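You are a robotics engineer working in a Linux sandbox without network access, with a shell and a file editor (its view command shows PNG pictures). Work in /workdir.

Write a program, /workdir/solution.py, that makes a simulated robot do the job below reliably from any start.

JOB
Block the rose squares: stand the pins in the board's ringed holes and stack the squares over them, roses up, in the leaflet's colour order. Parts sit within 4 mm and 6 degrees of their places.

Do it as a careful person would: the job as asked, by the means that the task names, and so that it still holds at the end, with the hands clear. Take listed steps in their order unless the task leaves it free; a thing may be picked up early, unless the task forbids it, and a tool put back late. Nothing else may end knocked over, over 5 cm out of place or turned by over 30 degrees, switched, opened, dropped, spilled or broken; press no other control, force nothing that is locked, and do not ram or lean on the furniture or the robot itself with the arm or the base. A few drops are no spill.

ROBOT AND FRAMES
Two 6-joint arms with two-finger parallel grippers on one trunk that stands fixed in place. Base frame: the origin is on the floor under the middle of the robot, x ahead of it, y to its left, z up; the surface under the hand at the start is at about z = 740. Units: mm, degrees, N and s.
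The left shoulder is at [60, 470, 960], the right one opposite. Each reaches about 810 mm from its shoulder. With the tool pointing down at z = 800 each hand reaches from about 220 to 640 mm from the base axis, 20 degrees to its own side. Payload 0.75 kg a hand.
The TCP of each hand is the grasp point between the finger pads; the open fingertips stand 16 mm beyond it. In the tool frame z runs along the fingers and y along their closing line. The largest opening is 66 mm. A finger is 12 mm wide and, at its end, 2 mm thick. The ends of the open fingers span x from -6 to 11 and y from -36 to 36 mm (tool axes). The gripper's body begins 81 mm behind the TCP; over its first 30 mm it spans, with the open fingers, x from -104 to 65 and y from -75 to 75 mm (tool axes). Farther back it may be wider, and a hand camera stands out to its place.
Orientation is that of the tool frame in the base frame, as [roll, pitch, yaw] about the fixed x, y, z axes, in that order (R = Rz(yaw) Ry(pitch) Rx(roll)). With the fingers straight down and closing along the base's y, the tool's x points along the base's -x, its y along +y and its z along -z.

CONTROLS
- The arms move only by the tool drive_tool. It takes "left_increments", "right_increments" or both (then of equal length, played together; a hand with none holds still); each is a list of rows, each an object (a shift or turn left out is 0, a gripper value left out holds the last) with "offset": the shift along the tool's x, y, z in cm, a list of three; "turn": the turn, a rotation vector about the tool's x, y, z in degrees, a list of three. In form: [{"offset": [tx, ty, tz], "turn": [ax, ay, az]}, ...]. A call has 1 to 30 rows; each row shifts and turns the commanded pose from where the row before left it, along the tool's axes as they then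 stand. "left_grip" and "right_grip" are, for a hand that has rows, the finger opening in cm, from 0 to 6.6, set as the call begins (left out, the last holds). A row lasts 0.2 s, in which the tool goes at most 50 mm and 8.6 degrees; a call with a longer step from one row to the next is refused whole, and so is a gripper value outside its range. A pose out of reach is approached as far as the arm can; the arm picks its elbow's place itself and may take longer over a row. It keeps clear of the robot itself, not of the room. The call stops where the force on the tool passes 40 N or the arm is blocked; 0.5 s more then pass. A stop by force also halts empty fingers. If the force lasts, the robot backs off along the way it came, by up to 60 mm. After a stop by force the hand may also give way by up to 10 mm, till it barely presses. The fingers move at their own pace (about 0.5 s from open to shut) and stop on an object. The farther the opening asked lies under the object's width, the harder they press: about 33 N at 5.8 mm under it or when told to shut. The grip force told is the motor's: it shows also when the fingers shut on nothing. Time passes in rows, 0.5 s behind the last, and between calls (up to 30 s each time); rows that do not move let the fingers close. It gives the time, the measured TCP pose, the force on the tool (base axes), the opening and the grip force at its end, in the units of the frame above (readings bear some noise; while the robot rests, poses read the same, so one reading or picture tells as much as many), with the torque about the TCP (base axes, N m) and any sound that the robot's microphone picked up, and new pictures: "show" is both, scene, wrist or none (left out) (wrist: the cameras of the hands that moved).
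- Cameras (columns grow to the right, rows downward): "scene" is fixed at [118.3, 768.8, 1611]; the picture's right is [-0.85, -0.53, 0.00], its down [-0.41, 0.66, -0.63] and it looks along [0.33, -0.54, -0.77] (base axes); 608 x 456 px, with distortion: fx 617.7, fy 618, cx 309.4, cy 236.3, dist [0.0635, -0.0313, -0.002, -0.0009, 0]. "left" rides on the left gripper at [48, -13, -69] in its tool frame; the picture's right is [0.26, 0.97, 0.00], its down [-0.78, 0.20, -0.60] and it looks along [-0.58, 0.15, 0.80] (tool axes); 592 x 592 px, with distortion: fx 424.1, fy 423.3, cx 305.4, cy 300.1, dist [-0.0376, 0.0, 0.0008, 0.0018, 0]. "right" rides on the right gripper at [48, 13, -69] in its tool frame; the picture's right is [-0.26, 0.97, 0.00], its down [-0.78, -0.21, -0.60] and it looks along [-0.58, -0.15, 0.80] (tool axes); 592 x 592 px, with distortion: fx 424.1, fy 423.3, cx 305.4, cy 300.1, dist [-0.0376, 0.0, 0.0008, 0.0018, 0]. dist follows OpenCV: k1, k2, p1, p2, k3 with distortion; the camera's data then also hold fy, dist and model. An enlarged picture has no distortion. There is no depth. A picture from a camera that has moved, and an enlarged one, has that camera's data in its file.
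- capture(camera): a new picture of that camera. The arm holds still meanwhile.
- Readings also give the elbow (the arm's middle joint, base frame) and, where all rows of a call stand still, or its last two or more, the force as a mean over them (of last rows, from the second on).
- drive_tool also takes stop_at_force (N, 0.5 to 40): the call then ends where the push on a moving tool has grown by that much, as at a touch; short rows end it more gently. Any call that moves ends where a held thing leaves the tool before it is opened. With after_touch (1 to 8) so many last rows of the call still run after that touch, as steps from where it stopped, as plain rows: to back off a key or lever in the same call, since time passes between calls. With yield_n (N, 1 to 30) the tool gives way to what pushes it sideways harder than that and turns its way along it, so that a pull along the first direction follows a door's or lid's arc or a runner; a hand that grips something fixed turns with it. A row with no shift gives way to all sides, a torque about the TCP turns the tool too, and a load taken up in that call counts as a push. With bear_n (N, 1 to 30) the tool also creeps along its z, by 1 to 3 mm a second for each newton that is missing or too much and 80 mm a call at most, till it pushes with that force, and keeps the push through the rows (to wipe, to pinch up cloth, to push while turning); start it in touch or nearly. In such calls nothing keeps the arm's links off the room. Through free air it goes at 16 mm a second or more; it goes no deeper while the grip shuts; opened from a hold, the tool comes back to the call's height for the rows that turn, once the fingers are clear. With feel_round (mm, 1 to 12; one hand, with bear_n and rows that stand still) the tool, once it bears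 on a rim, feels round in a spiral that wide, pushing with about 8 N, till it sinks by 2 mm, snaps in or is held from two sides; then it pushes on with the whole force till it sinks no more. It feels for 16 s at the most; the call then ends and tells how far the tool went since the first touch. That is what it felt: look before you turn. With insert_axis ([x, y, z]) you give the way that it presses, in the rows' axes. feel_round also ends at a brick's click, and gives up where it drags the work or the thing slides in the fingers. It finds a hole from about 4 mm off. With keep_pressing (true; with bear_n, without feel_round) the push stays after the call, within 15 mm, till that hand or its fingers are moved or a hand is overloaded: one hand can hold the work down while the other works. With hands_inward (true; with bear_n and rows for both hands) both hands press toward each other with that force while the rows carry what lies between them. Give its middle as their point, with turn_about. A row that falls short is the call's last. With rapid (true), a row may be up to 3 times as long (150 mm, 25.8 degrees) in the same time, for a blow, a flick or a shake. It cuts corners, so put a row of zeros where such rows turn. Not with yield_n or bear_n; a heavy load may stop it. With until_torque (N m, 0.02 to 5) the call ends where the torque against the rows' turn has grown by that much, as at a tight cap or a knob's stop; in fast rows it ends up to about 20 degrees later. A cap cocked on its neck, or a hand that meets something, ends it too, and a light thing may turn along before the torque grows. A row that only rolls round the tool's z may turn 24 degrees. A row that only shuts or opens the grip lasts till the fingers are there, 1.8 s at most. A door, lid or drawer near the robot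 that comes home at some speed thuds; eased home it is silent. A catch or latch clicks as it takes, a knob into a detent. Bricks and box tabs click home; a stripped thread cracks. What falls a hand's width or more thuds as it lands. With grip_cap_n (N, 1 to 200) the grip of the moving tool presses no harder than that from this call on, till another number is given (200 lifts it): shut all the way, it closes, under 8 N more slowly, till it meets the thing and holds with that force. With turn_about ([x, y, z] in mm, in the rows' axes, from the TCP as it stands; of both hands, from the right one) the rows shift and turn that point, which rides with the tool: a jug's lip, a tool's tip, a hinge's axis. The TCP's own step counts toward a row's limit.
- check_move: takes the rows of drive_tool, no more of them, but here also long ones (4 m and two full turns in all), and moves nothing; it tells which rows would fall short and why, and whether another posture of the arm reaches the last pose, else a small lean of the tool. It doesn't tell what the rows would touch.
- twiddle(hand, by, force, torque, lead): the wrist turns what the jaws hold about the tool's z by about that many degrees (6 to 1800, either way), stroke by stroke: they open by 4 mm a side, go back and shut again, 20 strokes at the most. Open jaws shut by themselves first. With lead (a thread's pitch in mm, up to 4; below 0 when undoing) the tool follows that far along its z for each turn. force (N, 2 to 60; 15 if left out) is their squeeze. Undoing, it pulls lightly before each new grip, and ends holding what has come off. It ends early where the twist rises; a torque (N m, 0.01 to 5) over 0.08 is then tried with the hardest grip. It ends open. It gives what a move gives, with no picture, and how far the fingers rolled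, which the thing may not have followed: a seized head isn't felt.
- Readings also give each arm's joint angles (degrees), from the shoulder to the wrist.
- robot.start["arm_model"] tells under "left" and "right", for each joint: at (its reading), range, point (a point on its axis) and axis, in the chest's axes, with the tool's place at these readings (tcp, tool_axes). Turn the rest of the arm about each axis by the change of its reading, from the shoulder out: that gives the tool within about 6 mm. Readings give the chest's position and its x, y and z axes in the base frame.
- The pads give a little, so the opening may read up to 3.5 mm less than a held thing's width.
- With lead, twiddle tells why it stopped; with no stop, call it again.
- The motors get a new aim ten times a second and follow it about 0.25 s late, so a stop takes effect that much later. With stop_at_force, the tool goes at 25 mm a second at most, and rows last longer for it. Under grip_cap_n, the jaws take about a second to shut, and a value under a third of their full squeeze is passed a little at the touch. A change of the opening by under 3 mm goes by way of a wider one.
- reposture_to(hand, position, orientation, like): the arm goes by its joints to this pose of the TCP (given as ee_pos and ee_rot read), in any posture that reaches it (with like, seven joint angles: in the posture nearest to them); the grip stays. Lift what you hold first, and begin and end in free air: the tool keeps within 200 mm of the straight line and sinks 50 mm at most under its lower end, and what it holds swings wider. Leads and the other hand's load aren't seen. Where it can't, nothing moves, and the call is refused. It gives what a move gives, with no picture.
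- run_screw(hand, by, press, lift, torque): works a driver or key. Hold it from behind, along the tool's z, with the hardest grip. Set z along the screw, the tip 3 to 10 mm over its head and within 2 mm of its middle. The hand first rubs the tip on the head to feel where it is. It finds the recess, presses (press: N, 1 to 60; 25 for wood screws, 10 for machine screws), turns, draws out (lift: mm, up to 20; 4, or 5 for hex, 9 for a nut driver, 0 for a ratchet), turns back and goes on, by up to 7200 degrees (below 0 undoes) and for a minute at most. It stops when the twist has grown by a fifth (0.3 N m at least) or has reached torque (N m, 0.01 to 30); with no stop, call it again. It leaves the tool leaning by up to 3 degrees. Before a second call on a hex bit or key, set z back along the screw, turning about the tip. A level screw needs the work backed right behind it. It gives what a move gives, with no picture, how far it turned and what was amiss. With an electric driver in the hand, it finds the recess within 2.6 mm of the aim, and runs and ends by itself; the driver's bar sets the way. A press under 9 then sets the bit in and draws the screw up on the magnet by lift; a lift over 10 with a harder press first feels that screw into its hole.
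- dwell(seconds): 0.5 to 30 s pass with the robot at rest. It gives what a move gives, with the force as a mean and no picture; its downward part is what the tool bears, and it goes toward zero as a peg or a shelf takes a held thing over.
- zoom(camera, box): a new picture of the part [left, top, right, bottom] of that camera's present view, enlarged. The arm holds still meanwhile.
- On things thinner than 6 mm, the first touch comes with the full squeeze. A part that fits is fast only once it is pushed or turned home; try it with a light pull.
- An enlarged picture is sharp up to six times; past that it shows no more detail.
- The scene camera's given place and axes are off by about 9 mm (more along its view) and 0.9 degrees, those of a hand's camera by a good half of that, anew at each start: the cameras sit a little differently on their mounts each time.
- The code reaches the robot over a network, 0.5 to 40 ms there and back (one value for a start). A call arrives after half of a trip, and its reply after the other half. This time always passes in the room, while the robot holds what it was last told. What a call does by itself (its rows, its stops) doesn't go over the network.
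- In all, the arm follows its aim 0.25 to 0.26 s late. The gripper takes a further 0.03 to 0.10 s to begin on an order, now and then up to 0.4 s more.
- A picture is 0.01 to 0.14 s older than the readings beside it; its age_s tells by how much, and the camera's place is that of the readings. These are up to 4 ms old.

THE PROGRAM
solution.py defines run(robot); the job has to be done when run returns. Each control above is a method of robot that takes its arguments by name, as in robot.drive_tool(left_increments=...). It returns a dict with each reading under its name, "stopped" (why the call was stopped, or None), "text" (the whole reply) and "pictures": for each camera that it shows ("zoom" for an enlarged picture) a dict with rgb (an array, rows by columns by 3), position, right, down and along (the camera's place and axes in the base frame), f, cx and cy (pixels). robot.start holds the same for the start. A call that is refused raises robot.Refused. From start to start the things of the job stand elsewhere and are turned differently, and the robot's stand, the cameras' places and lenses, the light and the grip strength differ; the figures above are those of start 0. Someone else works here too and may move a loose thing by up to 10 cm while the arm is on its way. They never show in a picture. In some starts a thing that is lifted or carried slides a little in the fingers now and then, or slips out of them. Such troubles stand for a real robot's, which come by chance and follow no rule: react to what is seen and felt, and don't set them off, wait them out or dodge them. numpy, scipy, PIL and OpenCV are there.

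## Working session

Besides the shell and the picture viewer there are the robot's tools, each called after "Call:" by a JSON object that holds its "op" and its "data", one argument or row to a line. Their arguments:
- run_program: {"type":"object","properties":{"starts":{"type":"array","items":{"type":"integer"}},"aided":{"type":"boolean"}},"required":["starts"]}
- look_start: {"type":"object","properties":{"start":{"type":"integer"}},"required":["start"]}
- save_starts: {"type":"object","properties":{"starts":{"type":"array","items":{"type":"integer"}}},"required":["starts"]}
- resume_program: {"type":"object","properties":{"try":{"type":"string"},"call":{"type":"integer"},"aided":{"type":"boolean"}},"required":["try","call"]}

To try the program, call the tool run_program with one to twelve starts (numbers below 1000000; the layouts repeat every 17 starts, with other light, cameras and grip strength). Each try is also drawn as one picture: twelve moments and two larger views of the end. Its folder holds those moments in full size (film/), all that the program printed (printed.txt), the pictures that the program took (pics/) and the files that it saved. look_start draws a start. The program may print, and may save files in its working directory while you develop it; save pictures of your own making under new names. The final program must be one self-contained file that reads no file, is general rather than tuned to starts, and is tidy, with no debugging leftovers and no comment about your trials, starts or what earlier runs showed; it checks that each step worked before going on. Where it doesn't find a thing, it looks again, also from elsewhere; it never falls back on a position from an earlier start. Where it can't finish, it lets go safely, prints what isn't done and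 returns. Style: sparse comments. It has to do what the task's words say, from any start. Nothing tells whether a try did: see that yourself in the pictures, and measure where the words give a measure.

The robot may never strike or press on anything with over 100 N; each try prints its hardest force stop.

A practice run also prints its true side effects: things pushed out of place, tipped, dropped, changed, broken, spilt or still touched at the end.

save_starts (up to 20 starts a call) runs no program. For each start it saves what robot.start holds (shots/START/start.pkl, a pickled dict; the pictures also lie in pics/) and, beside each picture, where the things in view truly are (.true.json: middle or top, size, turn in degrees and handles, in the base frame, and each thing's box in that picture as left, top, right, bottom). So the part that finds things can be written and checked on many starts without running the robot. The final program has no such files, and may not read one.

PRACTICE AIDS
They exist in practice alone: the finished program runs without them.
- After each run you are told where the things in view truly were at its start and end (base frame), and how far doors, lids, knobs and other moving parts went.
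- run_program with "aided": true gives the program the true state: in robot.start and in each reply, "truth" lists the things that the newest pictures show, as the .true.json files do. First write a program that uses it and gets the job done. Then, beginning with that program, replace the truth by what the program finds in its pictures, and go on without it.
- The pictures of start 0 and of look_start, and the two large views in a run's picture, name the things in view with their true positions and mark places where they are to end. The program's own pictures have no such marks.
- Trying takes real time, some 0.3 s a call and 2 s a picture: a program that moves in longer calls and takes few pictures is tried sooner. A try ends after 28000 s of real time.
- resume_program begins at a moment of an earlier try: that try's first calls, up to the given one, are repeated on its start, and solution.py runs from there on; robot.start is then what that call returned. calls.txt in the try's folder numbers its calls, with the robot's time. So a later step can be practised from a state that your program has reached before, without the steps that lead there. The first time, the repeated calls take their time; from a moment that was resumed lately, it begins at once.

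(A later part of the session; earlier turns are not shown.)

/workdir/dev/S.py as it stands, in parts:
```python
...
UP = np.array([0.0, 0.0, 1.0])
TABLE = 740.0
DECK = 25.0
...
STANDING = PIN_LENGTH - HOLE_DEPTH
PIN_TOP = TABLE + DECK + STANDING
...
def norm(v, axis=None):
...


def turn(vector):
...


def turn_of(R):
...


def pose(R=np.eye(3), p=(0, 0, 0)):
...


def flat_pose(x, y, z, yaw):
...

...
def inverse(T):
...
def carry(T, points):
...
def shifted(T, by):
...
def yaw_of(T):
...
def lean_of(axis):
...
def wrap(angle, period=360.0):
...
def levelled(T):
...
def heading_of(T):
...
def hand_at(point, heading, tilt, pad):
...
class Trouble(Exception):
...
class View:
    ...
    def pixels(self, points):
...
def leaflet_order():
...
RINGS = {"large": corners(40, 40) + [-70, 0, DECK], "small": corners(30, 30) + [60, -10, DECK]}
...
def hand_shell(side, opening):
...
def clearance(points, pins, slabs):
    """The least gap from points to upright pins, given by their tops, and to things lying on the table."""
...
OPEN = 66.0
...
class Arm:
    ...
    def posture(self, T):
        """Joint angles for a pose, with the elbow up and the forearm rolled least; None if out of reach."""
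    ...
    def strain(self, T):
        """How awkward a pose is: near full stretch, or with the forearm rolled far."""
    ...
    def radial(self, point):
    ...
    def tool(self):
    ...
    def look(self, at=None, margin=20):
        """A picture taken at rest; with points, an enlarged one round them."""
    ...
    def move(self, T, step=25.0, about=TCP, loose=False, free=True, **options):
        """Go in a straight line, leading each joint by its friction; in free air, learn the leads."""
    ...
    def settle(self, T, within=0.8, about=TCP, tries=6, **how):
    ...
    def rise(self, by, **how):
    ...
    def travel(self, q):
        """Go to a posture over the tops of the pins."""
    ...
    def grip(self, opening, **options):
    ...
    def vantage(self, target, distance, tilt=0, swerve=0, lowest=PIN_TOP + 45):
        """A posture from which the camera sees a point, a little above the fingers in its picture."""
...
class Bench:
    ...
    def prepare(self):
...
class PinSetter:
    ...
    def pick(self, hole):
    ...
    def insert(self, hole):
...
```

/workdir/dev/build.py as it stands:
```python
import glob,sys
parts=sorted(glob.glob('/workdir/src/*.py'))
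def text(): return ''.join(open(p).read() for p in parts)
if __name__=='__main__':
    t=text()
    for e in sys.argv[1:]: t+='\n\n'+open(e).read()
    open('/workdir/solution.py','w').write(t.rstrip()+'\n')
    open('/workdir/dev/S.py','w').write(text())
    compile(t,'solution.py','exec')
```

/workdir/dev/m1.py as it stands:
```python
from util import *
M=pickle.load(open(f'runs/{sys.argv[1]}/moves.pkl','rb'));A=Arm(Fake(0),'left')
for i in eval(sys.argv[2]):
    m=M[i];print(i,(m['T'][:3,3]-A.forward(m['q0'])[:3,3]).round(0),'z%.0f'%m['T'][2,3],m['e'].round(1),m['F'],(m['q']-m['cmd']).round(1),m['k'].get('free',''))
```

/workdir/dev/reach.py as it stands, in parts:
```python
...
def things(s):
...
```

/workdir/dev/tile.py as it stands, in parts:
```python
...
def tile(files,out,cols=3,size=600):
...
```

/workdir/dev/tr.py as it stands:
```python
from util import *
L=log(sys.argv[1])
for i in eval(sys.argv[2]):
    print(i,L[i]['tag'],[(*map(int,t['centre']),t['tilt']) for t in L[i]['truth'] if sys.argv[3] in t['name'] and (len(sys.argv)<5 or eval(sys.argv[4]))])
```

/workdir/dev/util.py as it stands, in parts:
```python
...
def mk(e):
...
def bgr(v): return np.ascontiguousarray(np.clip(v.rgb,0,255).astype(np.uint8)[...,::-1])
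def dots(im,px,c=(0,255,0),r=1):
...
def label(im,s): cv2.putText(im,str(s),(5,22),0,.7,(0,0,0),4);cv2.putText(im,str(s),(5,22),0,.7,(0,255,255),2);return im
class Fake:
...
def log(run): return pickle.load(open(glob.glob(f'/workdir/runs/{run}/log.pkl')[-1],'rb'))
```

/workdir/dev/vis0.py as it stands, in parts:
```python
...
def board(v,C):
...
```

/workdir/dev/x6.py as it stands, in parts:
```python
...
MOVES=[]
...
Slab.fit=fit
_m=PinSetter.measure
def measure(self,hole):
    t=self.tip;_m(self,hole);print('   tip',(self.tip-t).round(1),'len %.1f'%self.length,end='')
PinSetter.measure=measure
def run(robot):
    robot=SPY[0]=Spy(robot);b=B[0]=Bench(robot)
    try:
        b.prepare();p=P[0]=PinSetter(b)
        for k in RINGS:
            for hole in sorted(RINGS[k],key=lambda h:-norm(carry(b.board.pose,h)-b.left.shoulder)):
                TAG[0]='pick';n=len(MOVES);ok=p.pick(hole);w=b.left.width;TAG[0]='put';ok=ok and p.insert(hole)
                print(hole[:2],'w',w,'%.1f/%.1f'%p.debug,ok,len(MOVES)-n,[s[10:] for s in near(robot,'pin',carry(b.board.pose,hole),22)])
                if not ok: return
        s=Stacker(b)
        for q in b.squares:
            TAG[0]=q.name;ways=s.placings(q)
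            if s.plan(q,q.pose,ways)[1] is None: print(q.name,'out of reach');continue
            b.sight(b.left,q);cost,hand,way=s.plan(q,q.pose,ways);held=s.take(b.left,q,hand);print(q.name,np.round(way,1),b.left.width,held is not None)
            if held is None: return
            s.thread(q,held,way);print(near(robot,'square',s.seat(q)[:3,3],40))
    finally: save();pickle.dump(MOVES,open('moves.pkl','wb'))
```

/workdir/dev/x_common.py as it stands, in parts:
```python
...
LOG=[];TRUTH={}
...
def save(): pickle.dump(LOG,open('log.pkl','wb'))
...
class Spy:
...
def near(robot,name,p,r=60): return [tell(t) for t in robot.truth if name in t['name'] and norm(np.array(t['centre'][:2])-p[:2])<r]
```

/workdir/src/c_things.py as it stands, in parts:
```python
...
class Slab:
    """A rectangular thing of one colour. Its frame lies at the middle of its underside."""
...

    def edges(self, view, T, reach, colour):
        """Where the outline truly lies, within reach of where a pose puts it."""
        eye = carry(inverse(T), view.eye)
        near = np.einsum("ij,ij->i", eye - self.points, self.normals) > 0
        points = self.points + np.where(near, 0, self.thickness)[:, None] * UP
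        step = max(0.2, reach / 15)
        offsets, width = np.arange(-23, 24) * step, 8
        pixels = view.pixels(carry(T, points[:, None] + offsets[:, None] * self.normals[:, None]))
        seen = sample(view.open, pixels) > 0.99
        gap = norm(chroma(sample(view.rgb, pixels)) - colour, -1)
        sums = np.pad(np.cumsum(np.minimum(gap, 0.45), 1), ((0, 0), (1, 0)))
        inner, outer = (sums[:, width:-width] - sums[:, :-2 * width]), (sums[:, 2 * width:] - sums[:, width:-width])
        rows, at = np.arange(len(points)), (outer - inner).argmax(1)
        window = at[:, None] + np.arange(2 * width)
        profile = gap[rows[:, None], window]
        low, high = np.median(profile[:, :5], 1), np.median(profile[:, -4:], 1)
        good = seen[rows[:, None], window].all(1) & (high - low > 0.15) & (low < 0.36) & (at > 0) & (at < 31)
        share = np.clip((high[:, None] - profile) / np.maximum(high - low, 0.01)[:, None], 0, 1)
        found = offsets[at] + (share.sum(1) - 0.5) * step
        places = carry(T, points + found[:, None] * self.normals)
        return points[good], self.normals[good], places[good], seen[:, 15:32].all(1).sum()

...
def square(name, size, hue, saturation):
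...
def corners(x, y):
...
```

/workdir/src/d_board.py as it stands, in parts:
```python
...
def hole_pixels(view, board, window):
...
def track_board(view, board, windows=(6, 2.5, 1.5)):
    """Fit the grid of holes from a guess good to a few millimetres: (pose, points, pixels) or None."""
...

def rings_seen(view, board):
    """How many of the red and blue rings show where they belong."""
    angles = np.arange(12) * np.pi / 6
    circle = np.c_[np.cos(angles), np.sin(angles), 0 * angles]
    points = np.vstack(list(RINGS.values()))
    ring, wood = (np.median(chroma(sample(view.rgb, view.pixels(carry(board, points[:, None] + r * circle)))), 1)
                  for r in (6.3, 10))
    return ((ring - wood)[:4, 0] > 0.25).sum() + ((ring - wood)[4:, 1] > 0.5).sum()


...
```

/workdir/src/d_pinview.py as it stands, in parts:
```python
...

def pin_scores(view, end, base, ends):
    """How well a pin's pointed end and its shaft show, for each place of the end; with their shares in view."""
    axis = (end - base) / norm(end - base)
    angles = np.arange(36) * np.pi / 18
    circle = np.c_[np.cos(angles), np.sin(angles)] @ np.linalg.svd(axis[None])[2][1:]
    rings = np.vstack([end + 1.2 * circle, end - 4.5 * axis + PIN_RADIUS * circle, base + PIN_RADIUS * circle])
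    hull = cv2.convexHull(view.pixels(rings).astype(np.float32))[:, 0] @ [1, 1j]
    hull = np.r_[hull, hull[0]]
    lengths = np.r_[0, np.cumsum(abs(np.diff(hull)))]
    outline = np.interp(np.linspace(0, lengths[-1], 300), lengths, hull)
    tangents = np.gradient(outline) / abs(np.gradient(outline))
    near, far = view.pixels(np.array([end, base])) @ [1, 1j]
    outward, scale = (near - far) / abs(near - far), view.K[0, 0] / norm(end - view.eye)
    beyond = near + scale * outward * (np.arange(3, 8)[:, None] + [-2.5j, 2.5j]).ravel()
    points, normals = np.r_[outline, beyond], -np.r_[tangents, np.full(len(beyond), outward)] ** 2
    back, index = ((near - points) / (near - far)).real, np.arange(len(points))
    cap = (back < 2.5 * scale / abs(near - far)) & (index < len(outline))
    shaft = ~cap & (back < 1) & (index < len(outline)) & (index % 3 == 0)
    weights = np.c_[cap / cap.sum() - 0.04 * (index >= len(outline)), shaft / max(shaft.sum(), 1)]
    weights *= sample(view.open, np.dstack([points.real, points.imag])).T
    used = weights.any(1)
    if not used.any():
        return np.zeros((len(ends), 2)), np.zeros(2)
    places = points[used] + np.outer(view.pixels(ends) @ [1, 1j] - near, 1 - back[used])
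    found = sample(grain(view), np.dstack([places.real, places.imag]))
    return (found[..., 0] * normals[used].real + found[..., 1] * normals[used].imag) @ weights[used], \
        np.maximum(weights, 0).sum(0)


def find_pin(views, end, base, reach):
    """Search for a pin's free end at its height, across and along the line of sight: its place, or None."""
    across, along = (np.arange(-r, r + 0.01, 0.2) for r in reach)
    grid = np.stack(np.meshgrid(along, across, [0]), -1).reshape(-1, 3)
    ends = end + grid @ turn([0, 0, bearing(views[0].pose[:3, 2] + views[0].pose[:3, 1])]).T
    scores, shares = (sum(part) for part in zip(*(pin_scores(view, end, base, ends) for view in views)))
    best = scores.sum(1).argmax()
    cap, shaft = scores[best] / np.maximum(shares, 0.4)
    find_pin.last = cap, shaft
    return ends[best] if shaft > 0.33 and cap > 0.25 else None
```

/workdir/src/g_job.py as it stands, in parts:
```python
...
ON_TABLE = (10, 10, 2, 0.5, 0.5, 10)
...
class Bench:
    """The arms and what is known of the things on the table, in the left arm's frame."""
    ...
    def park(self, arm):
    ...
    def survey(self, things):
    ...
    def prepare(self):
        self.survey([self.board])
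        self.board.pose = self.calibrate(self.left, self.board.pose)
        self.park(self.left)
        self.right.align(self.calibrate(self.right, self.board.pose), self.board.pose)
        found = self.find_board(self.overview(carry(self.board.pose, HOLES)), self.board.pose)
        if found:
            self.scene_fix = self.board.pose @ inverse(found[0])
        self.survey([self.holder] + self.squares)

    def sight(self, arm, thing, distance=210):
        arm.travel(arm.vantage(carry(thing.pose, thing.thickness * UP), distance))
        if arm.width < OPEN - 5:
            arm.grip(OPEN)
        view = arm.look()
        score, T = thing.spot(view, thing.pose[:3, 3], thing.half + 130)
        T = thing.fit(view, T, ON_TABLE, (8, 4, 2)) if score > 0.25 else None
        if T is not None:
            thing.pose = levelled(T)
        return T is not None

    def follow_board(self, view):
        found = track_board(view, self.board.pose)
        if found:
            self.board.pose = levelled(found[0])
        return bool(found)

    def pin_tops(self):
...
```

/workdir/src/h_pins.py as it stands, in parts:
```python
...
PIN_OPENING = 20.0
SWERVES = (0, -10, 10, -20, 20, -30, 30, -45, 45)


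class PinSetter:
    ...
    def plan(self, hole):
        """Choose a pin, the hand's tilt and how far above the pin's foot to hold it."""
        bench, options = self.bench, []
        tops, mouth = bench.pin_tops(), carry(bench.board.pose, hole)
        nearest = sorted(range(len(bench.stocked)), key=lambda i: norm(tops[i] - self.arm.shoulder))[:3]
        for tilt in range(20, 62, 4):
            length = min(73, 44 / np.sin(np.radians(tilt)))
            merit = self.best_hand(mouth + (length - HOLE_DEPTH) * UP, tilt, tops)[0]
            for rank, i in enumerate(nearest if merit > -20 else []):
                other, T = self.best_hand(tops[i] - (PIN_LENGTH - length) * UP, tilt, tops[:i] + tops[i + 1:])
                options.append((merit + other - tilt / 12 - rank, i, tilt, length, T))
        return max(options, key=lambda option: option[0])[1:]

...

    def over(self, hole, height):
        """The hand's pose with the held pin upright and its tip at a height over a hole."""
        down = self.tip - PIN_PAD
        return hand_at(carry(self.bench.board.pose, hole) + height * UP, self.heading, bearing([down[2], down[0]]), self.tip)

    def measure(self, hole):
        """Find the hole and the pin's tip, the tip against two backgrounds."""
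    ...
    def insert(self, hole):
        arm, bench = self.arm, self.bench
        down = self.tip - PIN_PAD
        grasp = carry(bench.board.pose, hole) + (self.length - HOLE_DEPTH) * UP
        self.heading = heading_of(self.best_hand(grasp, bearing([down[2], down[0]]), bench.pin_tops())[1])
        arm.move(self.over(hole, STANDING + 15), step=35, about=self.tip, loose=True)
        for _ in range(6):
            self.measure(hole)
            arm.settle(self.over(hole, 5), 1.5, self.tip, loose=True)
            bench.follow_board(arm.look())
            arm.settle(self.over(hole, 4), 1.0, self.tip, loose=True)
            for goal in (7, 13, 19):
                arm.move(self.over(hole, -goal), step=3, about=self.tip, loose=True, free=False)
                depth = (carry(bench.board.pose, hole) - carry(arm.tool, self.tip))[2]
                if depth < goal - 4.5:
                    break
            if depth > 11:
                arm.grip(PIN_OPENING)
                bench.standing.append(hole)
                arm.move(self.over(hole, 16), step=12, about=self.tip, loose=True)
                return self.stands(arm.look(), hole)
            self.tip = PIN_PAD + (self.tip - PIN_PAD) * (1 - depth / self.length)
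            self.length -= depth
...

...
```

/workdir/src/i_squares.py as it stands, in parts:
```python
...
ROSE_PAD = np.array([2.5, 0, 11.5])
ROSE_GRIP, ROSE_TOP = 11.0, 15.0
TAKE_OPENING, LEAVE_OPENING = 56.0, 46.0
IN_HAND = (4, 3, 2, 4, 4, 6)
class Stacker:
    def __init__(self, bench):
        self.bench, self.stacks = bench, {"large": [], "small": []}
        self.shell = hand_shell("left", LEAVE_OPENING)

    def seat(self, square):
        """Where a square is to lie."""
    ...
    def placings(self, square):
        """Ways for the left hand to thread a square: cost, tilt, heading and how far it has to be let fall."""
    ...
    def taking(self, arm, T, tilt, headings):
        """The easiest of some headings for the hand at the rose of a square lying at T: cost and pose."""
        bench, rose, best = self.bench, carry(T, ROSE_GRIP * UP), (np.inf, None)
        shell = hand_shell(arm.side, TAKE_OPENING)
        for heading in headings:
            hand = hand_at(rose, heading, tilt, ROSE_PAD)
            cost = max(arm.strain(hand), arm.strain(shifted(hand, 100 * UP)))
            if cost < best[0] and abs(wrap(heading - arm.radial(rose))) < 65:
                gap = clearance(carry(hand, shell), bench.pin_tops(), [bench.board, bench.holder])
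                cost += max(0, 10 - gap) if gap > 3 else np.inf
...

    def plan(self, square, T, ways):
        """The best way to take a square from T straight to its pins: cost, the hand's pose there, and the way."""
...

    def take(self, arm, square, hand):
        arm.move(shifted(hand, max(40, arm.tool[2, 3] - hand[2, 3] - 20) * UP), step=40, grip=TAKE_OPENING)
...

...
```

View /workdir/dev/t.png

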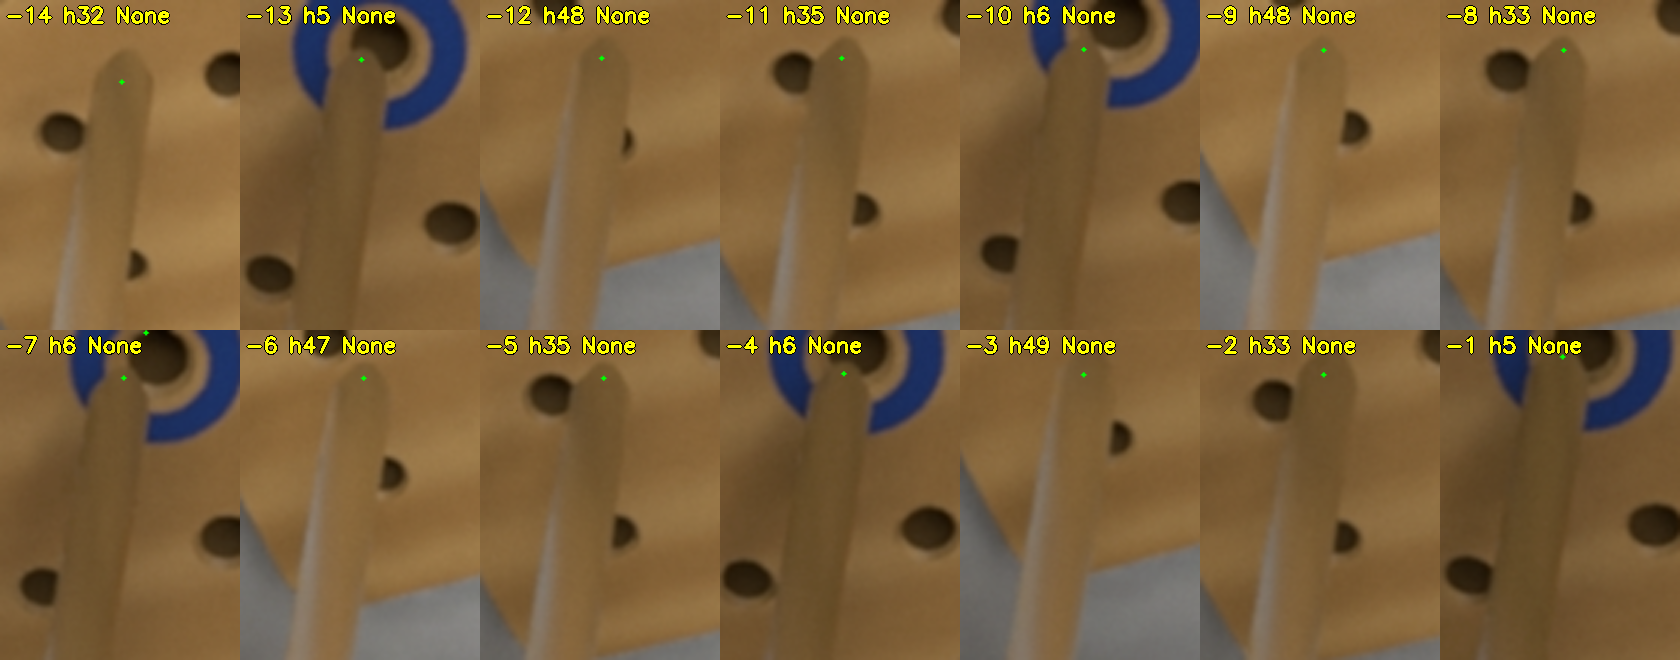

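```bash
cd /workdir && cat > dev/v9.py <<'E'
from util import *
L=log(sys.argv[1]);ims=[];SQ={s.name:s for s in leaflet_order()}
idx=eval(sys.argv[2]);idx=[i for i,e in enumerate(L) if e['tag']==idx] if isinstance(idx,str) else idx
for i in idx:
    e=L[i];v=mk(e);im=bgr(v);dots(im,v.pixels(carry(e['board'],np.vstack(list(RINGS.values()))+[0,0,STANDING])),(0,0,255),2)
    o=''
    for name,g,T,sup in e.get('fits',[]):
        if name not in SQ: continue
        dots(im,v.pixels(carry(g if T is None else T,SQ[name].points+[0,0,3])),(0,255,0) if T is not None else (255,0,255))
        o+=' %s %s %s %s'%(None if T is None else (T[:3,3]-g[:3,3]).round(1),None if T is None else turn_of(T@inverse(g)).round(1),sup and list(map(int,sup[:2])),sup and sup[2].round(1))
    t=[(*map(int,t['centre']),t['yaw'],t['tilt']) for t in e['truth'] if 'square' in t['name'] and norm(t['centre'][:2]-e['tool'][:2,3])<40]
    print(i,o,t);ims.append(label(im,i))
tile(ims,'dev/t.png',int(sys.argv[3]),int(sys.argv[4]))
E
python3 dev/v9.py 014_start0 "'teal'" 4 450
```

```text
68  [ 1.  -0.1 -2.5] [ 0.   0.2 -4.1] [152, 168] [0.3 0.2 0.6 0.5 0.4 0.3] [(357, 409, 747, 87.0, 0)]
69  [-0.4  0.1  1.6] [ 0.   0.1 -0. ] [87, 108] [0.8 0.3 0.5 0.4 0.4 0.5] [(357, 409, 747, 87.0, 0)]
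70  [(360, 410, 748, 87.0, 0)]
71  [(501, 208, 890, 89.0, 0)]
72  [(544, 184, 922, 89.0, 0)]
73  [(595, 152, 903, 89.0, 1)]
74  [3.  0.9 0.4] [-0.2  0.8  0.2] [79, 98] [0.5 0.4 0.6 1.1 0.5 0.6] [(596, 153, 859, 89.0, 1)]
75  [(593, 150, 846, 89.0, 1)]
76  [ 0.  -0.   0.1] [ 0.2 -0.1  0. ] [76, 98] [0.5 0.4 0.7 1.2 0.5 0.6] [(593, 152, 827, 89.0, 0)]
77  [-0.   0.1 -0. ] [-0.1  0.   0.1] [59, 99] [0.5 0.5 0.7 1.3 0.5 0.6] [(591, 150, 773, 89.0, 0)]
78  [(591, 150, 772, 89.0, 0)]
```

View /workdir/dev/t.png

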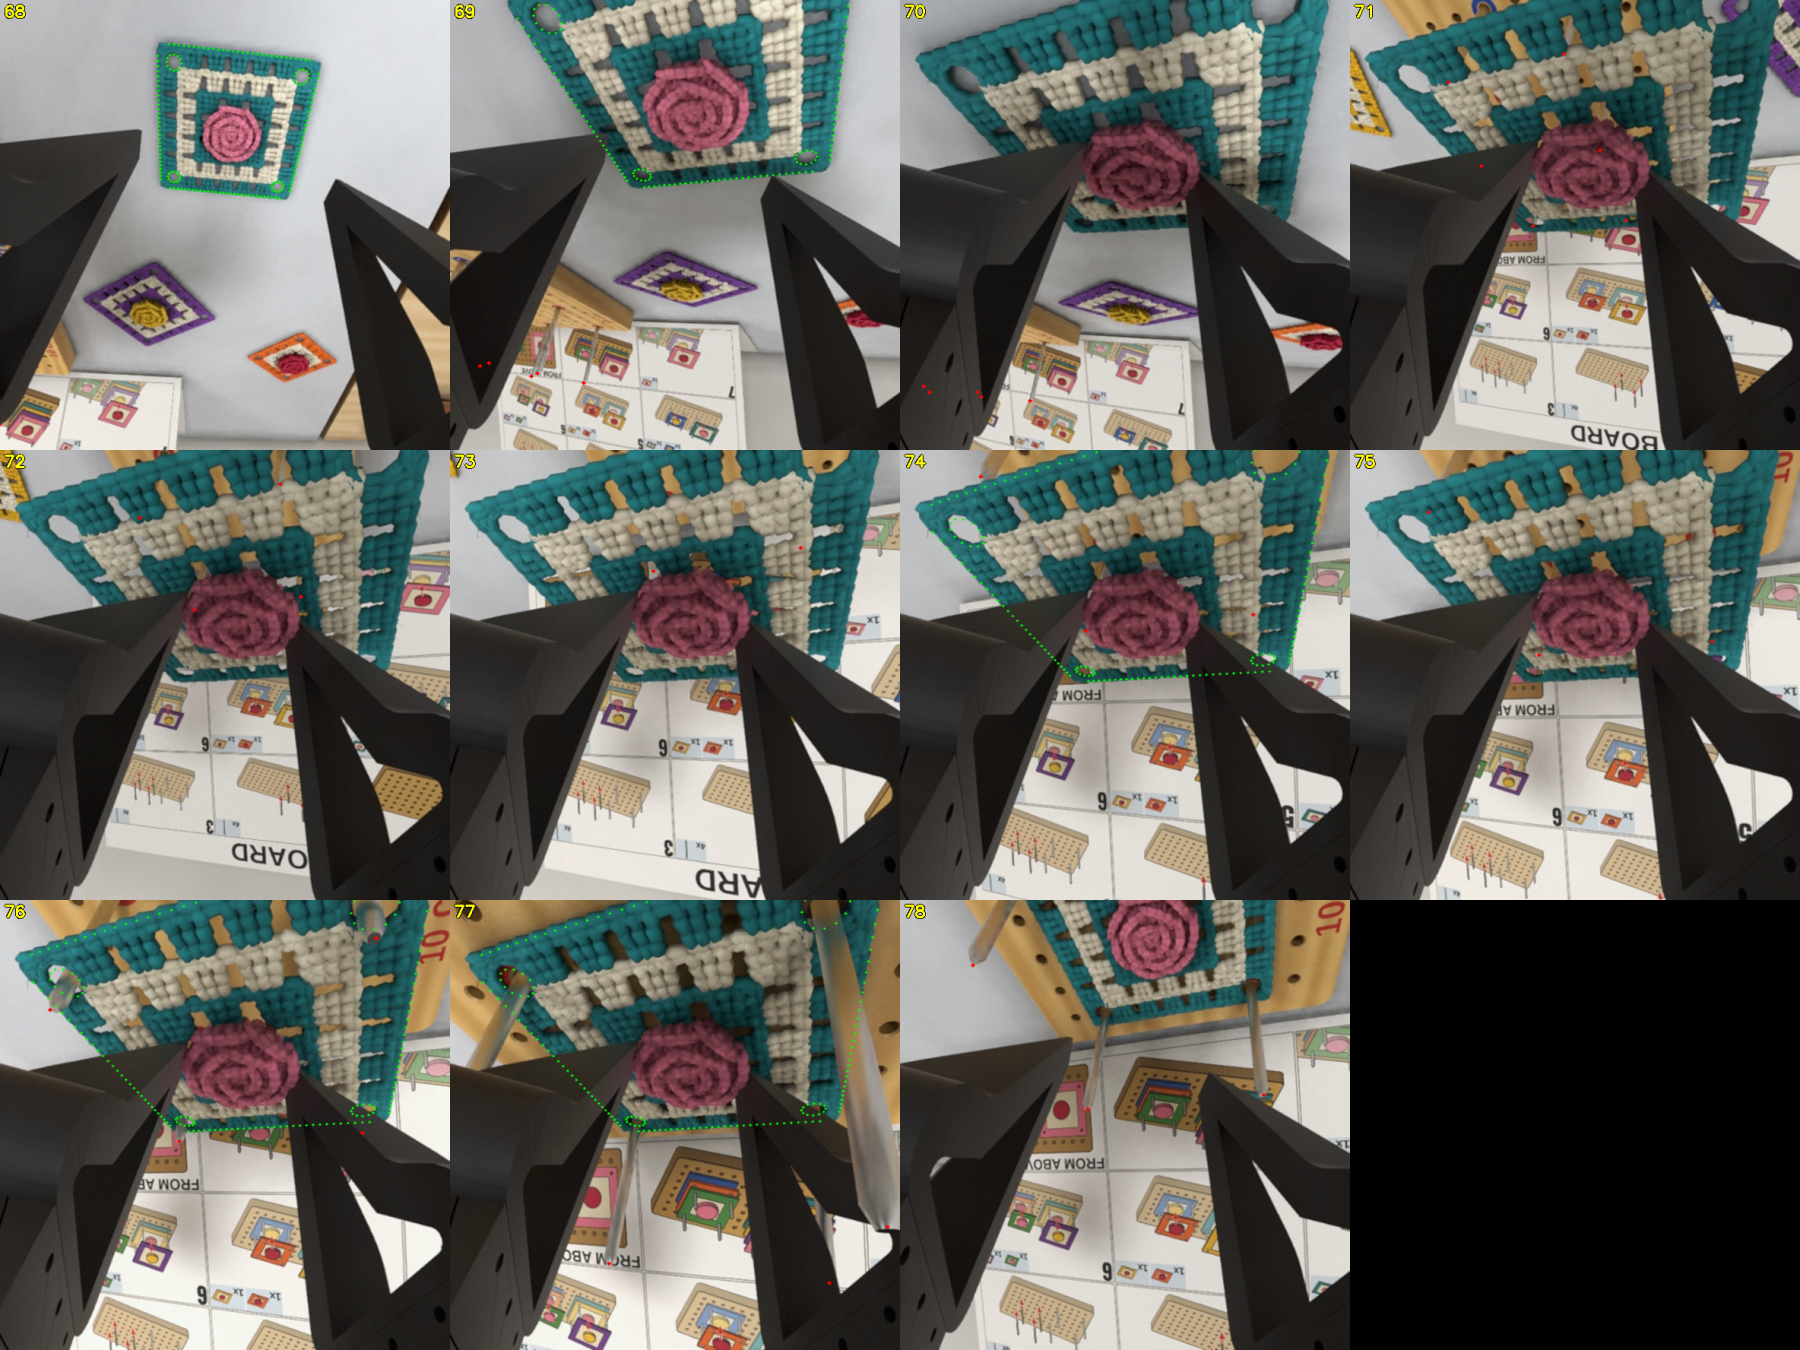

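```bash
cd /workdir
python3 - <<'E'
def sub(f,a,b):
    t=open(f).read();assert a in t,(f,a);open(f,'w').write(t.replace(a,b))
sub('src/d_board.py','''def rings_seen(''','''def trim_board(view, board):
    """Correct a nearly right pose of the board by the holes in view, however few: the pose, or None."""
    x = np.zeros(4)

    def misses(x):
        return view.pixels(carry(board @ flat_pose(*x), points)) - pixels

    for window in (6, 2):
        points, pixels = hole_pixels(view, board @ flat_pose(*x), window)
        if len(points) < 3:
            return None
        x = least_squares(lambda x: np.r_[misses(x).ravel(), x / [12, 12, 3, 1.5]], x,
                          loss="soft_l1", f_scale=0.5, max_nfev=20).x
    return board @ flat_pose(*x) if (norm(misses(x), 1) < 1.5).sum() >= max(3, 0.6 * len(points)) else None


def rings_seen(''')
sub('src/g_job.py','''        found = track_board(view, self.board.pose)
        if found:
            self.board.pose = levelled(found[0])
        return bool(found)
''','''        found = trim_board(view, self.board.pose)
        if found is not None:
            self.board.pose = found
        return found is not None
''')
sub('src/g_job.py','''        self.survey([self.holder] + self.squares)
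''','''        self.survey([self.holder] + self.squares)
        prints = [carry(thing.pose, corners(*thing.half)) for thing in [self.board, self.holder] + self.squares
                  if thing.pose is not None]
        self.ground = cv2.convexHull(np.vstack(prints)[:, :2].astype(np.float32))
''')
sub('src/g_job.py','''        arm.travel(arm.vantage(carry(thing.pose''','''        self.park(self.right if arm is self.left else self.left)
        arm.travel(arm.vantage(carry(thing.pose''')
sub('src/d_pinview.py','def pin_scores(view, end, base, ends):','def pin_scores(view, end, base, ends, bare):')
sub('src/d_pinview.py','(back < 1) &','(back < bare) &')
sub('src/d_pinview.py','def find_pin(views, end, base, reach):','def find_pin(views, end, base, reach, bare=1.0):')
sub('src/d_pinview.py','pin_scores(view, end, base, ends) for','pin_scores(view, end, base, ends, bare) for')
sub('src/h_pins.py','44 / np.sin','41 / np.sin')
sub('src/h_pins.py','''    def over(self, hole, height):''','''    def over(self, hole, height, aside=(0, 0, 0)):''')
sub('src/h_pins.py','''        return hand_at(carry(self.bench.board.pose, hole) + height * UP, self.heading,''','''        return hand_at(carry(self.bench.board.pose, hole + aside) + height * UP, self.heading,''')
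sub('src/h_pins.py','''        for _ in range(6):
            self.measure(hole)''','''        for aside in 1.3 * TRIES:
            self.measure(hole)''')
sub('src/h_pins.py','arm.settle(self.over(hole, 4), 1.0','arm.settle(self.over(hole, 4, aside), 1.0')
sub('src/h_pins.py','arm.move(self.over(hole, -goal), step=3','arm.move(self.over(hole, -goal, aside * (goal < 10)), step=3')
sub('src/h_pins.py','''-45, 45)
''','''-45, 45)
TRIES = np.array([[0, 0, 0], [0, 0, 0], [1, 0, 0], [-1, 0, 0], [0, 1, 0], [0, -1, 0], [0, 0, 0], [0, 0, 0]])
''')
sub('src/c_things.py','''    def edges(self''','''    def gaps(self, half, centres, yaw):
        """The gaps between this thing and a rectangle laid at each of some places."""
        own, other = self.pose[:2, :2], turn([0, 0, yaw])[:2, :2]
        axes = np.c_[own, other]
        return (abs((centres - self.pose[:2, 3]) @ axes) - self.half @ abs(own.T @ axes) - half @ abs(other.T @ axes)).max(1)

    def edges(self''')
t=open('src/i_squares.py').read()
t=t[:t.index('    def take(self')]
t=t.replace('ROSE_GRIP, ROSE_TOP = 11.0, 15.0','ROSE_GRIP, ROSE_TOP = 10.5, 15.0')
t=t.replace('''        self.shell = hand_shell("left", LEAVE_OPENING)
''','''        self.shell = hand_shell("left", LEAVE_OPENING)
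        self.open_shells = {side: hand_shell(side, TAKE_OPENING) for side in ("left", "right")}
''').replace('''        shell = hand_shell(arm.side, TAKE_OPENING)
''','').replace('clearance(carry(hand, shell)','clearance(carry(hand, self.open_shells[arm.side])')
t=t.replace('''            cost = max(arm.strain(hand), arm.strain(shifted(hand, 100 * UP)))
            if cost < best[0] and abs(wrap(heading - arm.radial(rose))) < 65:
''','''            if abs(wrap(heading - arm.radial(rose))) > 65:
                continue
            cost = max(arm.strain(hand), arm.strain(shifted(hand, 100 * UP)))
            if cost < best[0]:
''').replace('def plan(self, square, T, ways):','def plan(self, T, ways):')
t+='''    def passing(self, arm, T, goal):
        """The best way to move a square over the table: cost, and the hand's poses at both ends."""
        best = (np.inf, None, None)
        for tilt, swerve in itertools.product(range(20, 46, 5), (0, -15, 15, -30, 30, -45, 45)):
            heading = arm.radial(goal[:3, 3]) + swerve
            cost, there = self.taking(arm, goal, tilt, [heading])
            if cost + tilt / 10 < best[0]:
                more, here = self.taking(arm, T, tilt, heading - yaw_of(goal) + yaw_of(T) + np.arange(0, 360, 90))
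                best = min(best, (cost + more + tilt / 10, here, there), key=lambda option: option[0])
        return best

    def loose(self):
        placed = sum(self.stacks.values(), [])
        return [square for square in self.bench.squares if square not in placed and square.pose is not None]

    def places(self, arm, square, reserved=None):
        """Places on the table for a square, near the left arm if may be, with the squares that lie in the way."""
        bench, found = self.bench, []
        grid = np.mgrid[200:bench.board.pose[0, 3]:10, -400:600:10].reshape(2, -1).T
        grid = grid[[cv2.pointPolygonTest(bench.ground, point.tolist(), True) > square.half[0] - 8 for point in grid]]
        own, left = (norm(grid - each.shoulder[:2], 1) for each in (arm, bench.left))
        effort = np.maximum(own - 600, 0) / 10 + np.maximum(left - 580, 0) / 8 + norm(grid - square.pose[:2, 3], 1) / 150
        others = [other for other in self.loose() if other is not square]
        for yaw in range(0, 90, 15):
            gap = np.min([thing.gaps(square.half, grid, yaw) for thing in (bench.board, bench.holder, reserved) if thing], 0)
            gaps = np.array([other.gaps(square.half, grid, yaw) for other in others]).reshape(len(others), len(grid))
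            blocked = gaps < 8
            gap = np.minimum(gap, np.where(blocked, 20, gaps).min(0, initial=20))
            cost = effort + (20 - gap) / 3 + 12 * blocked.sum(0)
            fit = (gap > 8) & (own > 280) & (own < 720) & (blocked.sum(0) == 0 if reserved else left < 700)
            found += [(cost[i], flat_pose(*grid[i], TABLE, yaw), list(itertools.compress(others, blocked[:, i])))
                      for i in np.nonzero(fit)[0]]
        return sorted(found, key=lambda option: option[0])

    def relay_plan(self, square, ways, reserved=None):
        """Which arm is to move a square, where to, and what lies in the way there; None if there is no way."""
        best = (np.inf, None)
        for arm in (self.bench.left, self.bench.right):
            if norm((square.pose[:3, 3] - arm.shoulder)[:2]) > 735:
                continue
            for cost, goal, blockers in self.places(arm, square, reserved)[:60:2]:
                cost += min(self.plan(goal, ways)[0] - ways[0][0], 20 if reserved else np.inf)
                if cost < best[0]:
                    cost += self.passing(arm, square.pose, goal)[0]
                    best = min(best, (cost, (arm, goal, blockers)), key=lambda option: option[0])
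        return best[1]

    def bring_near(self, square, ways):
        plan = self.relay_plan(square, ways)
        if plan is None:
            raise Trouble(f"there is no way to bring the {square.name} square within reach")
        arm, goal, blockers = plan
        if blockers:
            reserved = Slab("place", square.half, 0, None, None)
            reserved.pose, square = goal, blockers[0]
            plan = self.relay_plan(square, self.placings(square), reserved)
            if plan is None:
                raise Trouble(f"there is no room to lay the {square.name} square aside")
            arm, goal, _ = plan
        self.shift(arm, square, goal)

    def shift(self, arm, square, goal):
        if not self.bench.sight(arm, square):
            raise Trouble(f"the {square.name} square was not found")
        _, here, there = self.passing(arm, square.pose, goal)
        if here is None:
            raise Trouble(f"the {square.name} square is out of reach")
        self.take(arm, square, here)
        self.lay_down(arm, square, there @ inverse(here) @ square.pose)

    def lay_down(self, arm, square, goal):
        arm.move(shifted(goal, (PIN_TOP + 22 - TABLE) * UP) @ inverse(self.held), step=35)
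        self.check_hold(arm, square)
        goal = flat_pose(*goal[:2, 3], TABLE, yaw_of(goal))
        arm.settle(shifted(goal, 10 * UP) @ inverse(self.held), 2.0, self.held[:3, 3])
        arm.move(shifted(goal, -2 * UP) @ inverse(self.held), 4, self.held[:3, 3], free=False)
        square.pose = levelled(arm.tool @ self.held)
        arm.grip(TAKE_OPENING)
        arm.rise(30, step=10)

    def take(self, arm, square, hand):
        arm.move(shifted(hand, max(PIN_TOP + 40, arm.tool[2, 3] - 20) * UP - hand[2, 3] * UP), step=40, grip=TAKE_OPENING)
        arm.settle(shifted(hand, 35 * UP), 2.0)
        found = square.fit(arm.look(), square.pose, ON_TABLE, (6, 3, 2))
        if found is None:
            raise Trouble(f"the {square.name} square is not where it was")
        hand, square.pose = levelled(found) @ inverse(square.pose) @ hand, levelled(found)
        arm.settle(shifted(hand, 6 * UP), 1.5, ROSE_PAD, step=12)
        arm.move(hand, 3, ROSE_PAD, free=False)
        arm.grip(0)
        self.held = inverse(arm.tool) @ square.pose
        self.check_hold(arm, square)
        arm.move(shifted(arm.tool, 12 * UP), step=6)
        arm.rise(PIN_TOP + 10 - square.pose[2, 3])

    def check_hold(self, arm, square):
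        """Measure how the square sits in the fingers."""
        view = arm.look()
        found = square.fit(view, arm.tool @ self.held, IN_HAND) if arm.width > 25 else None
        if found is None:
            raise Trouble(f"the {square.name} square is not in the hand")
        self.held = inverse(arm.tool) @ found

    def study(self, square, way):
        """With the empty hand, in the posture that will thread the square: find the board and how its pins lean."""
        arm, bench, (_, tilt, heading, _) = self.bench.left, self.bench, way
        bench.park(bench.right)
        middle = carry(bench.board.pose, RINGS[square.size].mean(0) + (STANDING + 55) * UP)
        other = heading - 40 * np.sign(wrap(heading - arm.radial(middle)) + 0.01)
        views = []
        for each in (other, heading):
            T = hand_at(middle - 50 * turn([0, 0, each])[:, 0], each, tilt, ROSE_PAD)
            if arm.posture(T) is None:
                continue
            arm.travel(arm.posture(T))
            if arm.width < OPEN - 5:
                arm.grip(OPEN)
            view = arm.look()
            if bench.follow_board(view):
                view.pose = inverse(bench.board.pose) @ view.pose
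                views.append(view)
        if not views:
            raise Trouble("the board is not where it was")
        bare = 1 - ROSE_TOP * len(self.stacks[square.size]) / STANDING
        tops = [find_pin(views, hole + STANDING * UP, hole, (3.4, 3.4), bare) for hole in RINGS[square.size]]
        self.debug = [None if t is None else (t - h)[:2].round(1).tolist() for t, h in zip(tops, RINGS[square.size])]
        leans = np.array([np.zeros(3) if top is None else top - hole for top, hole in zip(tops, RINGS[square.size])])
        return (leans.max(0) + leans.min(0)) / 2 * [1, 1, 0]

    def thread(self, square, way, lean):
        arm, bench, (_, _, heading, fall) = self.bench.left, self.bench, way
        quarter = 90 * round((heading + yaw_of(arm.tool @ self.held) - heading_of(arm.tool) - yaw_of(bench.board.pose)) / 90)

        def over(height, aside=0):
            centre = RINGS[square.size].mean(0) + height * UP + aside + lean * min(height / STANDING, 1)
            return bench.board.pose @ flat_pose(*centre, quarter) @ inverse(self.held)

        for aside in 1.8 * TRIES:
            arm.move(over(STANDING + 20), step=35)
            self.check_hold(arm, square)
            arm.settle(over(STANDING + 4, aside), 1.0, self.held[:3, 3])
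            arm.move(over(STANDING - 13, aside), 3, self.held[:3, 3], free=False)
            self.check_hold(arm, square)
            now = inverse(bench.board.pose) @ arm.tool @ self.held
            if carry(now, corners(*square.half - 10))[:, 2].max() < DECK + STANDING - 5:
                break
            arm.rise(20, step=6)
        else:
            raise Trouble(f"the {square.name} square did not go over its pins")
        rest = ROSE_TOP * len(self.stacks[square.size])
        arm.move(over(rest + max(fall, 1.5)), 5, self.held[:3, 3], free=False)
        arm.look()
        arm.grip(LEAVE_OPENING)
        arm.move(over(STANDING + 25), 10, self.held[:3, 3])
        square.pose = self.seat(square)
        self.stacks[square.size].append(square)

    def inspect(self, square):
        arm = self.bench.left
        arm.move(shifted(arm.tool, 20 * UP - 45 * turn([0, 0, heading_of(arm.tool)])[:, 0]), grip=OPEN)
        view = arm.look()
        found = square.fit(view, square.pose, (3, 3, 8, 5, 5, 3), (8, 4, 2))
        return None if found is None else inverse(square.pose) @ found

    def stack(self, square):
        arm, ways = self.bench.left, self.placings(square)
        for _ in range(4):
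            cost, _, way = self.plan(square.pose, ways)
            if cost < ways[0][0] + 8:
                break
            self.bring_near(square, ways)
        lean = self.study(square, way)
        if not self.bench.sight(arm, square):
            raise Trouble(f"the {square.name} square was not found")
        _, hand, _ = self.plan(square.pose, [way])
        if hand is None:
            raise Trouble(f"the {square.name} square is out of reach")
        self.take(arm, square, hand)
        self.thread(square, way, lean)
        return way, self.inspect(square)


'''
open('src/i_squares.py','w').write(t)
E
python3 dev/build.py; cat > dev/p4.py <<'E'
from util import *
def sim(s):
    b=Bench(Fake(s));T=things(s);bd=[t for t in T if 'board' in t['name']][0];b.board.pose=flat_pose(*bd['centre'][:2],740,bd['yaw'])
    P=[t for t in T if t['name']=='blocking pin'];b.holder.pose=flat_pose(*np.mean([p['centre'] for p in P],0)[:2],740,P[0]['yaw'])
    Q=[t for t in T if 'square' in t['name']]
    for q,t in zip([b.squares[i] for i in(0,2,4,6,1,3,5)],Q): q.pose=flat_pose(*t['centre'][:2],740,t['yaw'])
    b.ground=cv2.convexHull(np.vstack([carry(t.pose,corners(*t.half)) for t in[b.board,b.holder]+b.squares])[:,:2].astype(np.float32))
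    return b
if __name__=='__main__':
  for s in eval(sys.argv[1]):
    b=sim(s);b.stocked=[];b.standing=list(np.vstack(list(RINGS.values())));S=Stacker(b);o=['%2d'%s];t0=time.time()
    def shift(arm,q,goal):
        c,h,t=S.passing(arm,q.pose,goal);o.append('[%s %s>%d,%d t%.0f c%.0f]'%(arm.side[0],q.name[:2],*goal[:2,3],180-lean_of(h[:3,2]),c));q.pose=goal
    S.shift=shift
    try:
        for q in b.squares:
            ways=S.placings(q)
            for _ in range(4):
                cost,_,way=S.plan(q.pose,ways)
                if cost<ways[0][0]+8: break
                S.bring_near(q,ways)
            o.append('%s t%d f%.0f c%.0f'%(q.name[:2],way[1],way[3],cost));S.stacks[q.size].append(q)
    except Trouble as e: o.append(str(e))
    print(' '.join(o),'%.0fs'%(time.time()-t0),flush=True)
E
python3 dev/p4.py "range(17)"
```

```text
 0 te t25 f1 c5 [r bl>430,20 t20 c4] bl t20 f37 c11 ye t45 f2 c8 or t25 f23 c6 pu t20 f0 c2 [r gr>450,0 t20 c3] gr t25 f8 c2 pi t25 f0 c3 3s
 1 te t15 f0 c4 [r bl>360,120 t30 c8] bl t20 f35 c10 ye t40 f0 c5 or t20 f22 c8 pu t25 f0 c1 [r gr>360,120 t35 c7] gr t20 f5 c3 pi t25 f0 c1 4s
 2 te t15 f0 c4 [r bl>300,-20 t20 c2] bl t45 f4 c9 [r ye>310,-20 t20 c3] ye t15 f0 c2 or t45 f0 c4 pu t20 f0 c2 [r gr>340,-20 t20 c2] gr t25 f6 c2 pi t35 f0 c3 6s
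 3 te t15 f0 c2 [l pi>360,260 t35 c4] [r bl>340,-70 t20 c4] bl t25 f37 c12 [r ye>380,-60 t25 c4] ye t25 f0 c2 or t25 f21 c11 pu t20 f0 c2 [r gr>340,-60 t20 c3] gr t25 f6 c3 pi t20 f0 c2 15s
 4 te t15 f3 c3 [l pi>380,290 t20 c3] [r bl>380,-20 t20 c2] bl t25 f36 c9 [r ye>400,-40 t40 c5] ye t20 f0 c2 or t25 f22 c8 pu t15 f0 c3 [r gr>380,-20 t30 c5] gr t25 f6 c3 pi t25 f0 c0 14s
 5 te t15 f0 c4 bl t30 f34 c12 [l pi>420,330 t20 c2] [r ye>390,-10 t30 c3] ye t15 f0 c3 or t25 f25 c10 pu t25 f0 c0 [r gr>400,0 t20 c2] gr t25 f8 c3 pi t20 f0 c2 12s
 6 te t25 f1 c4 [r pi>530,-110 t20 c2] [r bl>410,-130 t20 c4] bl t45 f32 c12 [r ye>420,-110 t25 c3] ye t35 f0 c5 or t45 f17 c12 pu t25 f0 c3 [r gr>410,-120 t20 c4] gr t45 f2 c6 [r pi>420,-120 t20 c2] pi t35 f0 c5 8s
 7 te t25 f1 c1 [r bl>350,20 t20 c4] bl t15 f22 c9 ye t30 f0 c4 or t15 f7 c5 pu t15 f0 c2 [r gr>350,20 t20 c4] gr t15 f0 c3 pi t25 f0 c2 5s
 8 te t15 f0 c2 [r bl>390,30 t20 c4] bl t25 f38 c9 [r ye>360,50 t20 c4] ye t20 f0 c1 or t25 f23 c8 pu t20 f0 c2 [r gr>340,30 t20 c3] gr t20 f1 c4 pi t25 f0 c1 9s
 9 te t15 f0 c3 [r bl>440,-40 t20 c3] bl t20 f37 c13 [r ye>460,-50 t20 c2] ye t25 f0 c3 or t15 f11 c7 pu t25 f0 c1 [r gr>450,-50 t20 c3] gr t25 f8 c3 pi t25 f0 c3 9s
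10 te t15 f0 c2 [l pi>360,350 t20 c3] [r bl>370,-20 t20 c4] bl t15 f22 c9 [r ye>400,0 t35 c4] ye t15 f0 c3 or t15 f7 c5 pu t25 f0 c2 [r gr>410,10 t20 c3] gr t25 f6 c3 pi t15 f0 c2 22s
11 te t25 f1 c2 [r bl>340,-10 t30 c5] bl t15 f26 c9 [r ye>330,-10 t20 c3] ye t15 f0 c3 or t20 f24 c7 pu t20 f0 c1 [r gr>340,-10 t20 c3] gr t20 f1 c3 pi t30 f0 c4 6s
12 te t25 f8 c2 [r bl>410,-20 t20 c6] bl t15 f26 c9 ye t45 f0 c8 or t15 f14 c6 pu t15 f0 c3 [r gr>430,-30 t20 c2] gr t25 f8 c2 pi t25 f0 c1 3s
13 te t25 f8 c4 [l pi>340,270 t20 c3] [r bl>340,-40 t20 c3] bl t25 f38 c10 ye t45 f0 c5 or t15 f23 c8 pu t20 f0 c2 [r gr>330,-40 t35 c4] gr t20 f1 c4 pi t25 f0 c1 12s
14 te t15 f2 c2 [l pi>420,290 t35 c4] [r bl>400,-30 t20 c4] bl t30 f36 c10 [r ye>400,-40 t25 c4] ye t20 f0 c2 or t30 f21 c12 pu t25 f0 c0 [r gr>400,-30 t20 c3] gr t30 f6 c2 pi t20 f0 c1 12s
15 te t30 f0 c7 [r bl>420,-30 t20 c5] [l bl>440,270 t20 c3] bl t45 f4 c7 [r pi>420,-160 t20 c4] [r ye>430,-40 t40 c5] ye t30 f0 c4 or t45 f0 c12 pu t30 f0 c3 [r gr>420,-40 t20 c4] gr t40 f7 c8 [r pi>430,-40 t20 c3] pi t30 f0 c4 17s
16 te t15 f0 c2 [r bl>310,-50 t25 c3] bl t30 f36 c13 [l pi>320,260 t40 c4] [r ye>320,-70 t25 c4] ye t25 f0 c1 or t30 f21 c11 pu t15 f0 c2 [r gr>310,-60 t20 c4] gr t30 f6 c2 pi t25 f0 c2 11s
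```

```bash
cd /workdir && wc -l src/*.py && python3 - <<'E'
t=open('/workdir/dev/x6.py').read();t=t[:t.index('_m=PinSetter.measure')]
t+='''_m=PinSetter.measure
def measure(self,hole):
    _m(self,hole);self.tries+=1
PinSetter.measure=measure
_sh=Stacker.shift
def shift(self,arm,q,goal):
    t=TAG[0];TAG[0]='s'+q.name;_sh(self,arm,q,goal);TAG[0]=t;print('  shift',arm.side,q.name,q.pose[:2,3].round(0))
Stacker.shift=shift
def run(robot):
    robot=SPY[0]=Spy(robot);b=B[0]=Bench(robot)
    try:
        b.prepare();p=P[0]=PinSetter(b);o=''
        for k in RINGS:
            for hole in sorted(RINGS[k],key=lambda h:-norm(carry(b.board.pose,h)-b.left.shoulder)):
                TAG[0]='pick';p.tries=0;ok=p.pick(hole);TAG[0]='put';ok=ok and p.insert(hole);print(p.tries,end=' ')
                if not ok: print('pin failed',hole);return
        s=Stacker(b);print()
        for q in b.squares:
            TAG[0]=q.name;n=len(LOG);way,E=s.stack(q)
            print(q.name,np.round(way[1::2],0),s.debug,None if E is None else (E[:3,3].round(1).tolist(),round(lean_of(E[:3,2]))),[x[10:] for x in near(robot,'square',q.pose[:3,3],40)][-1:],n,len(LOG))
        b.park(b.left)
    finally: save();pickle.dump(MOVES,open('moves.pkl','wb'))
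'''
open('/workdir/dev/x7.py','w').write(t)
E
python3 dev/build.py dev/x_common.py dev/x7.py
```

```text
   99 src/a_geom.py
   74 src/b_cam.py
  149 src/c_things.py
   87 src/d_board.py
   51 src/d_pinview.py
   73 src/e_hand.py
  257 src/f_arm.py
   97 src/g_job.py
  121 src/h_pins.py
  237 src/i_squares.py
 1245 total
```

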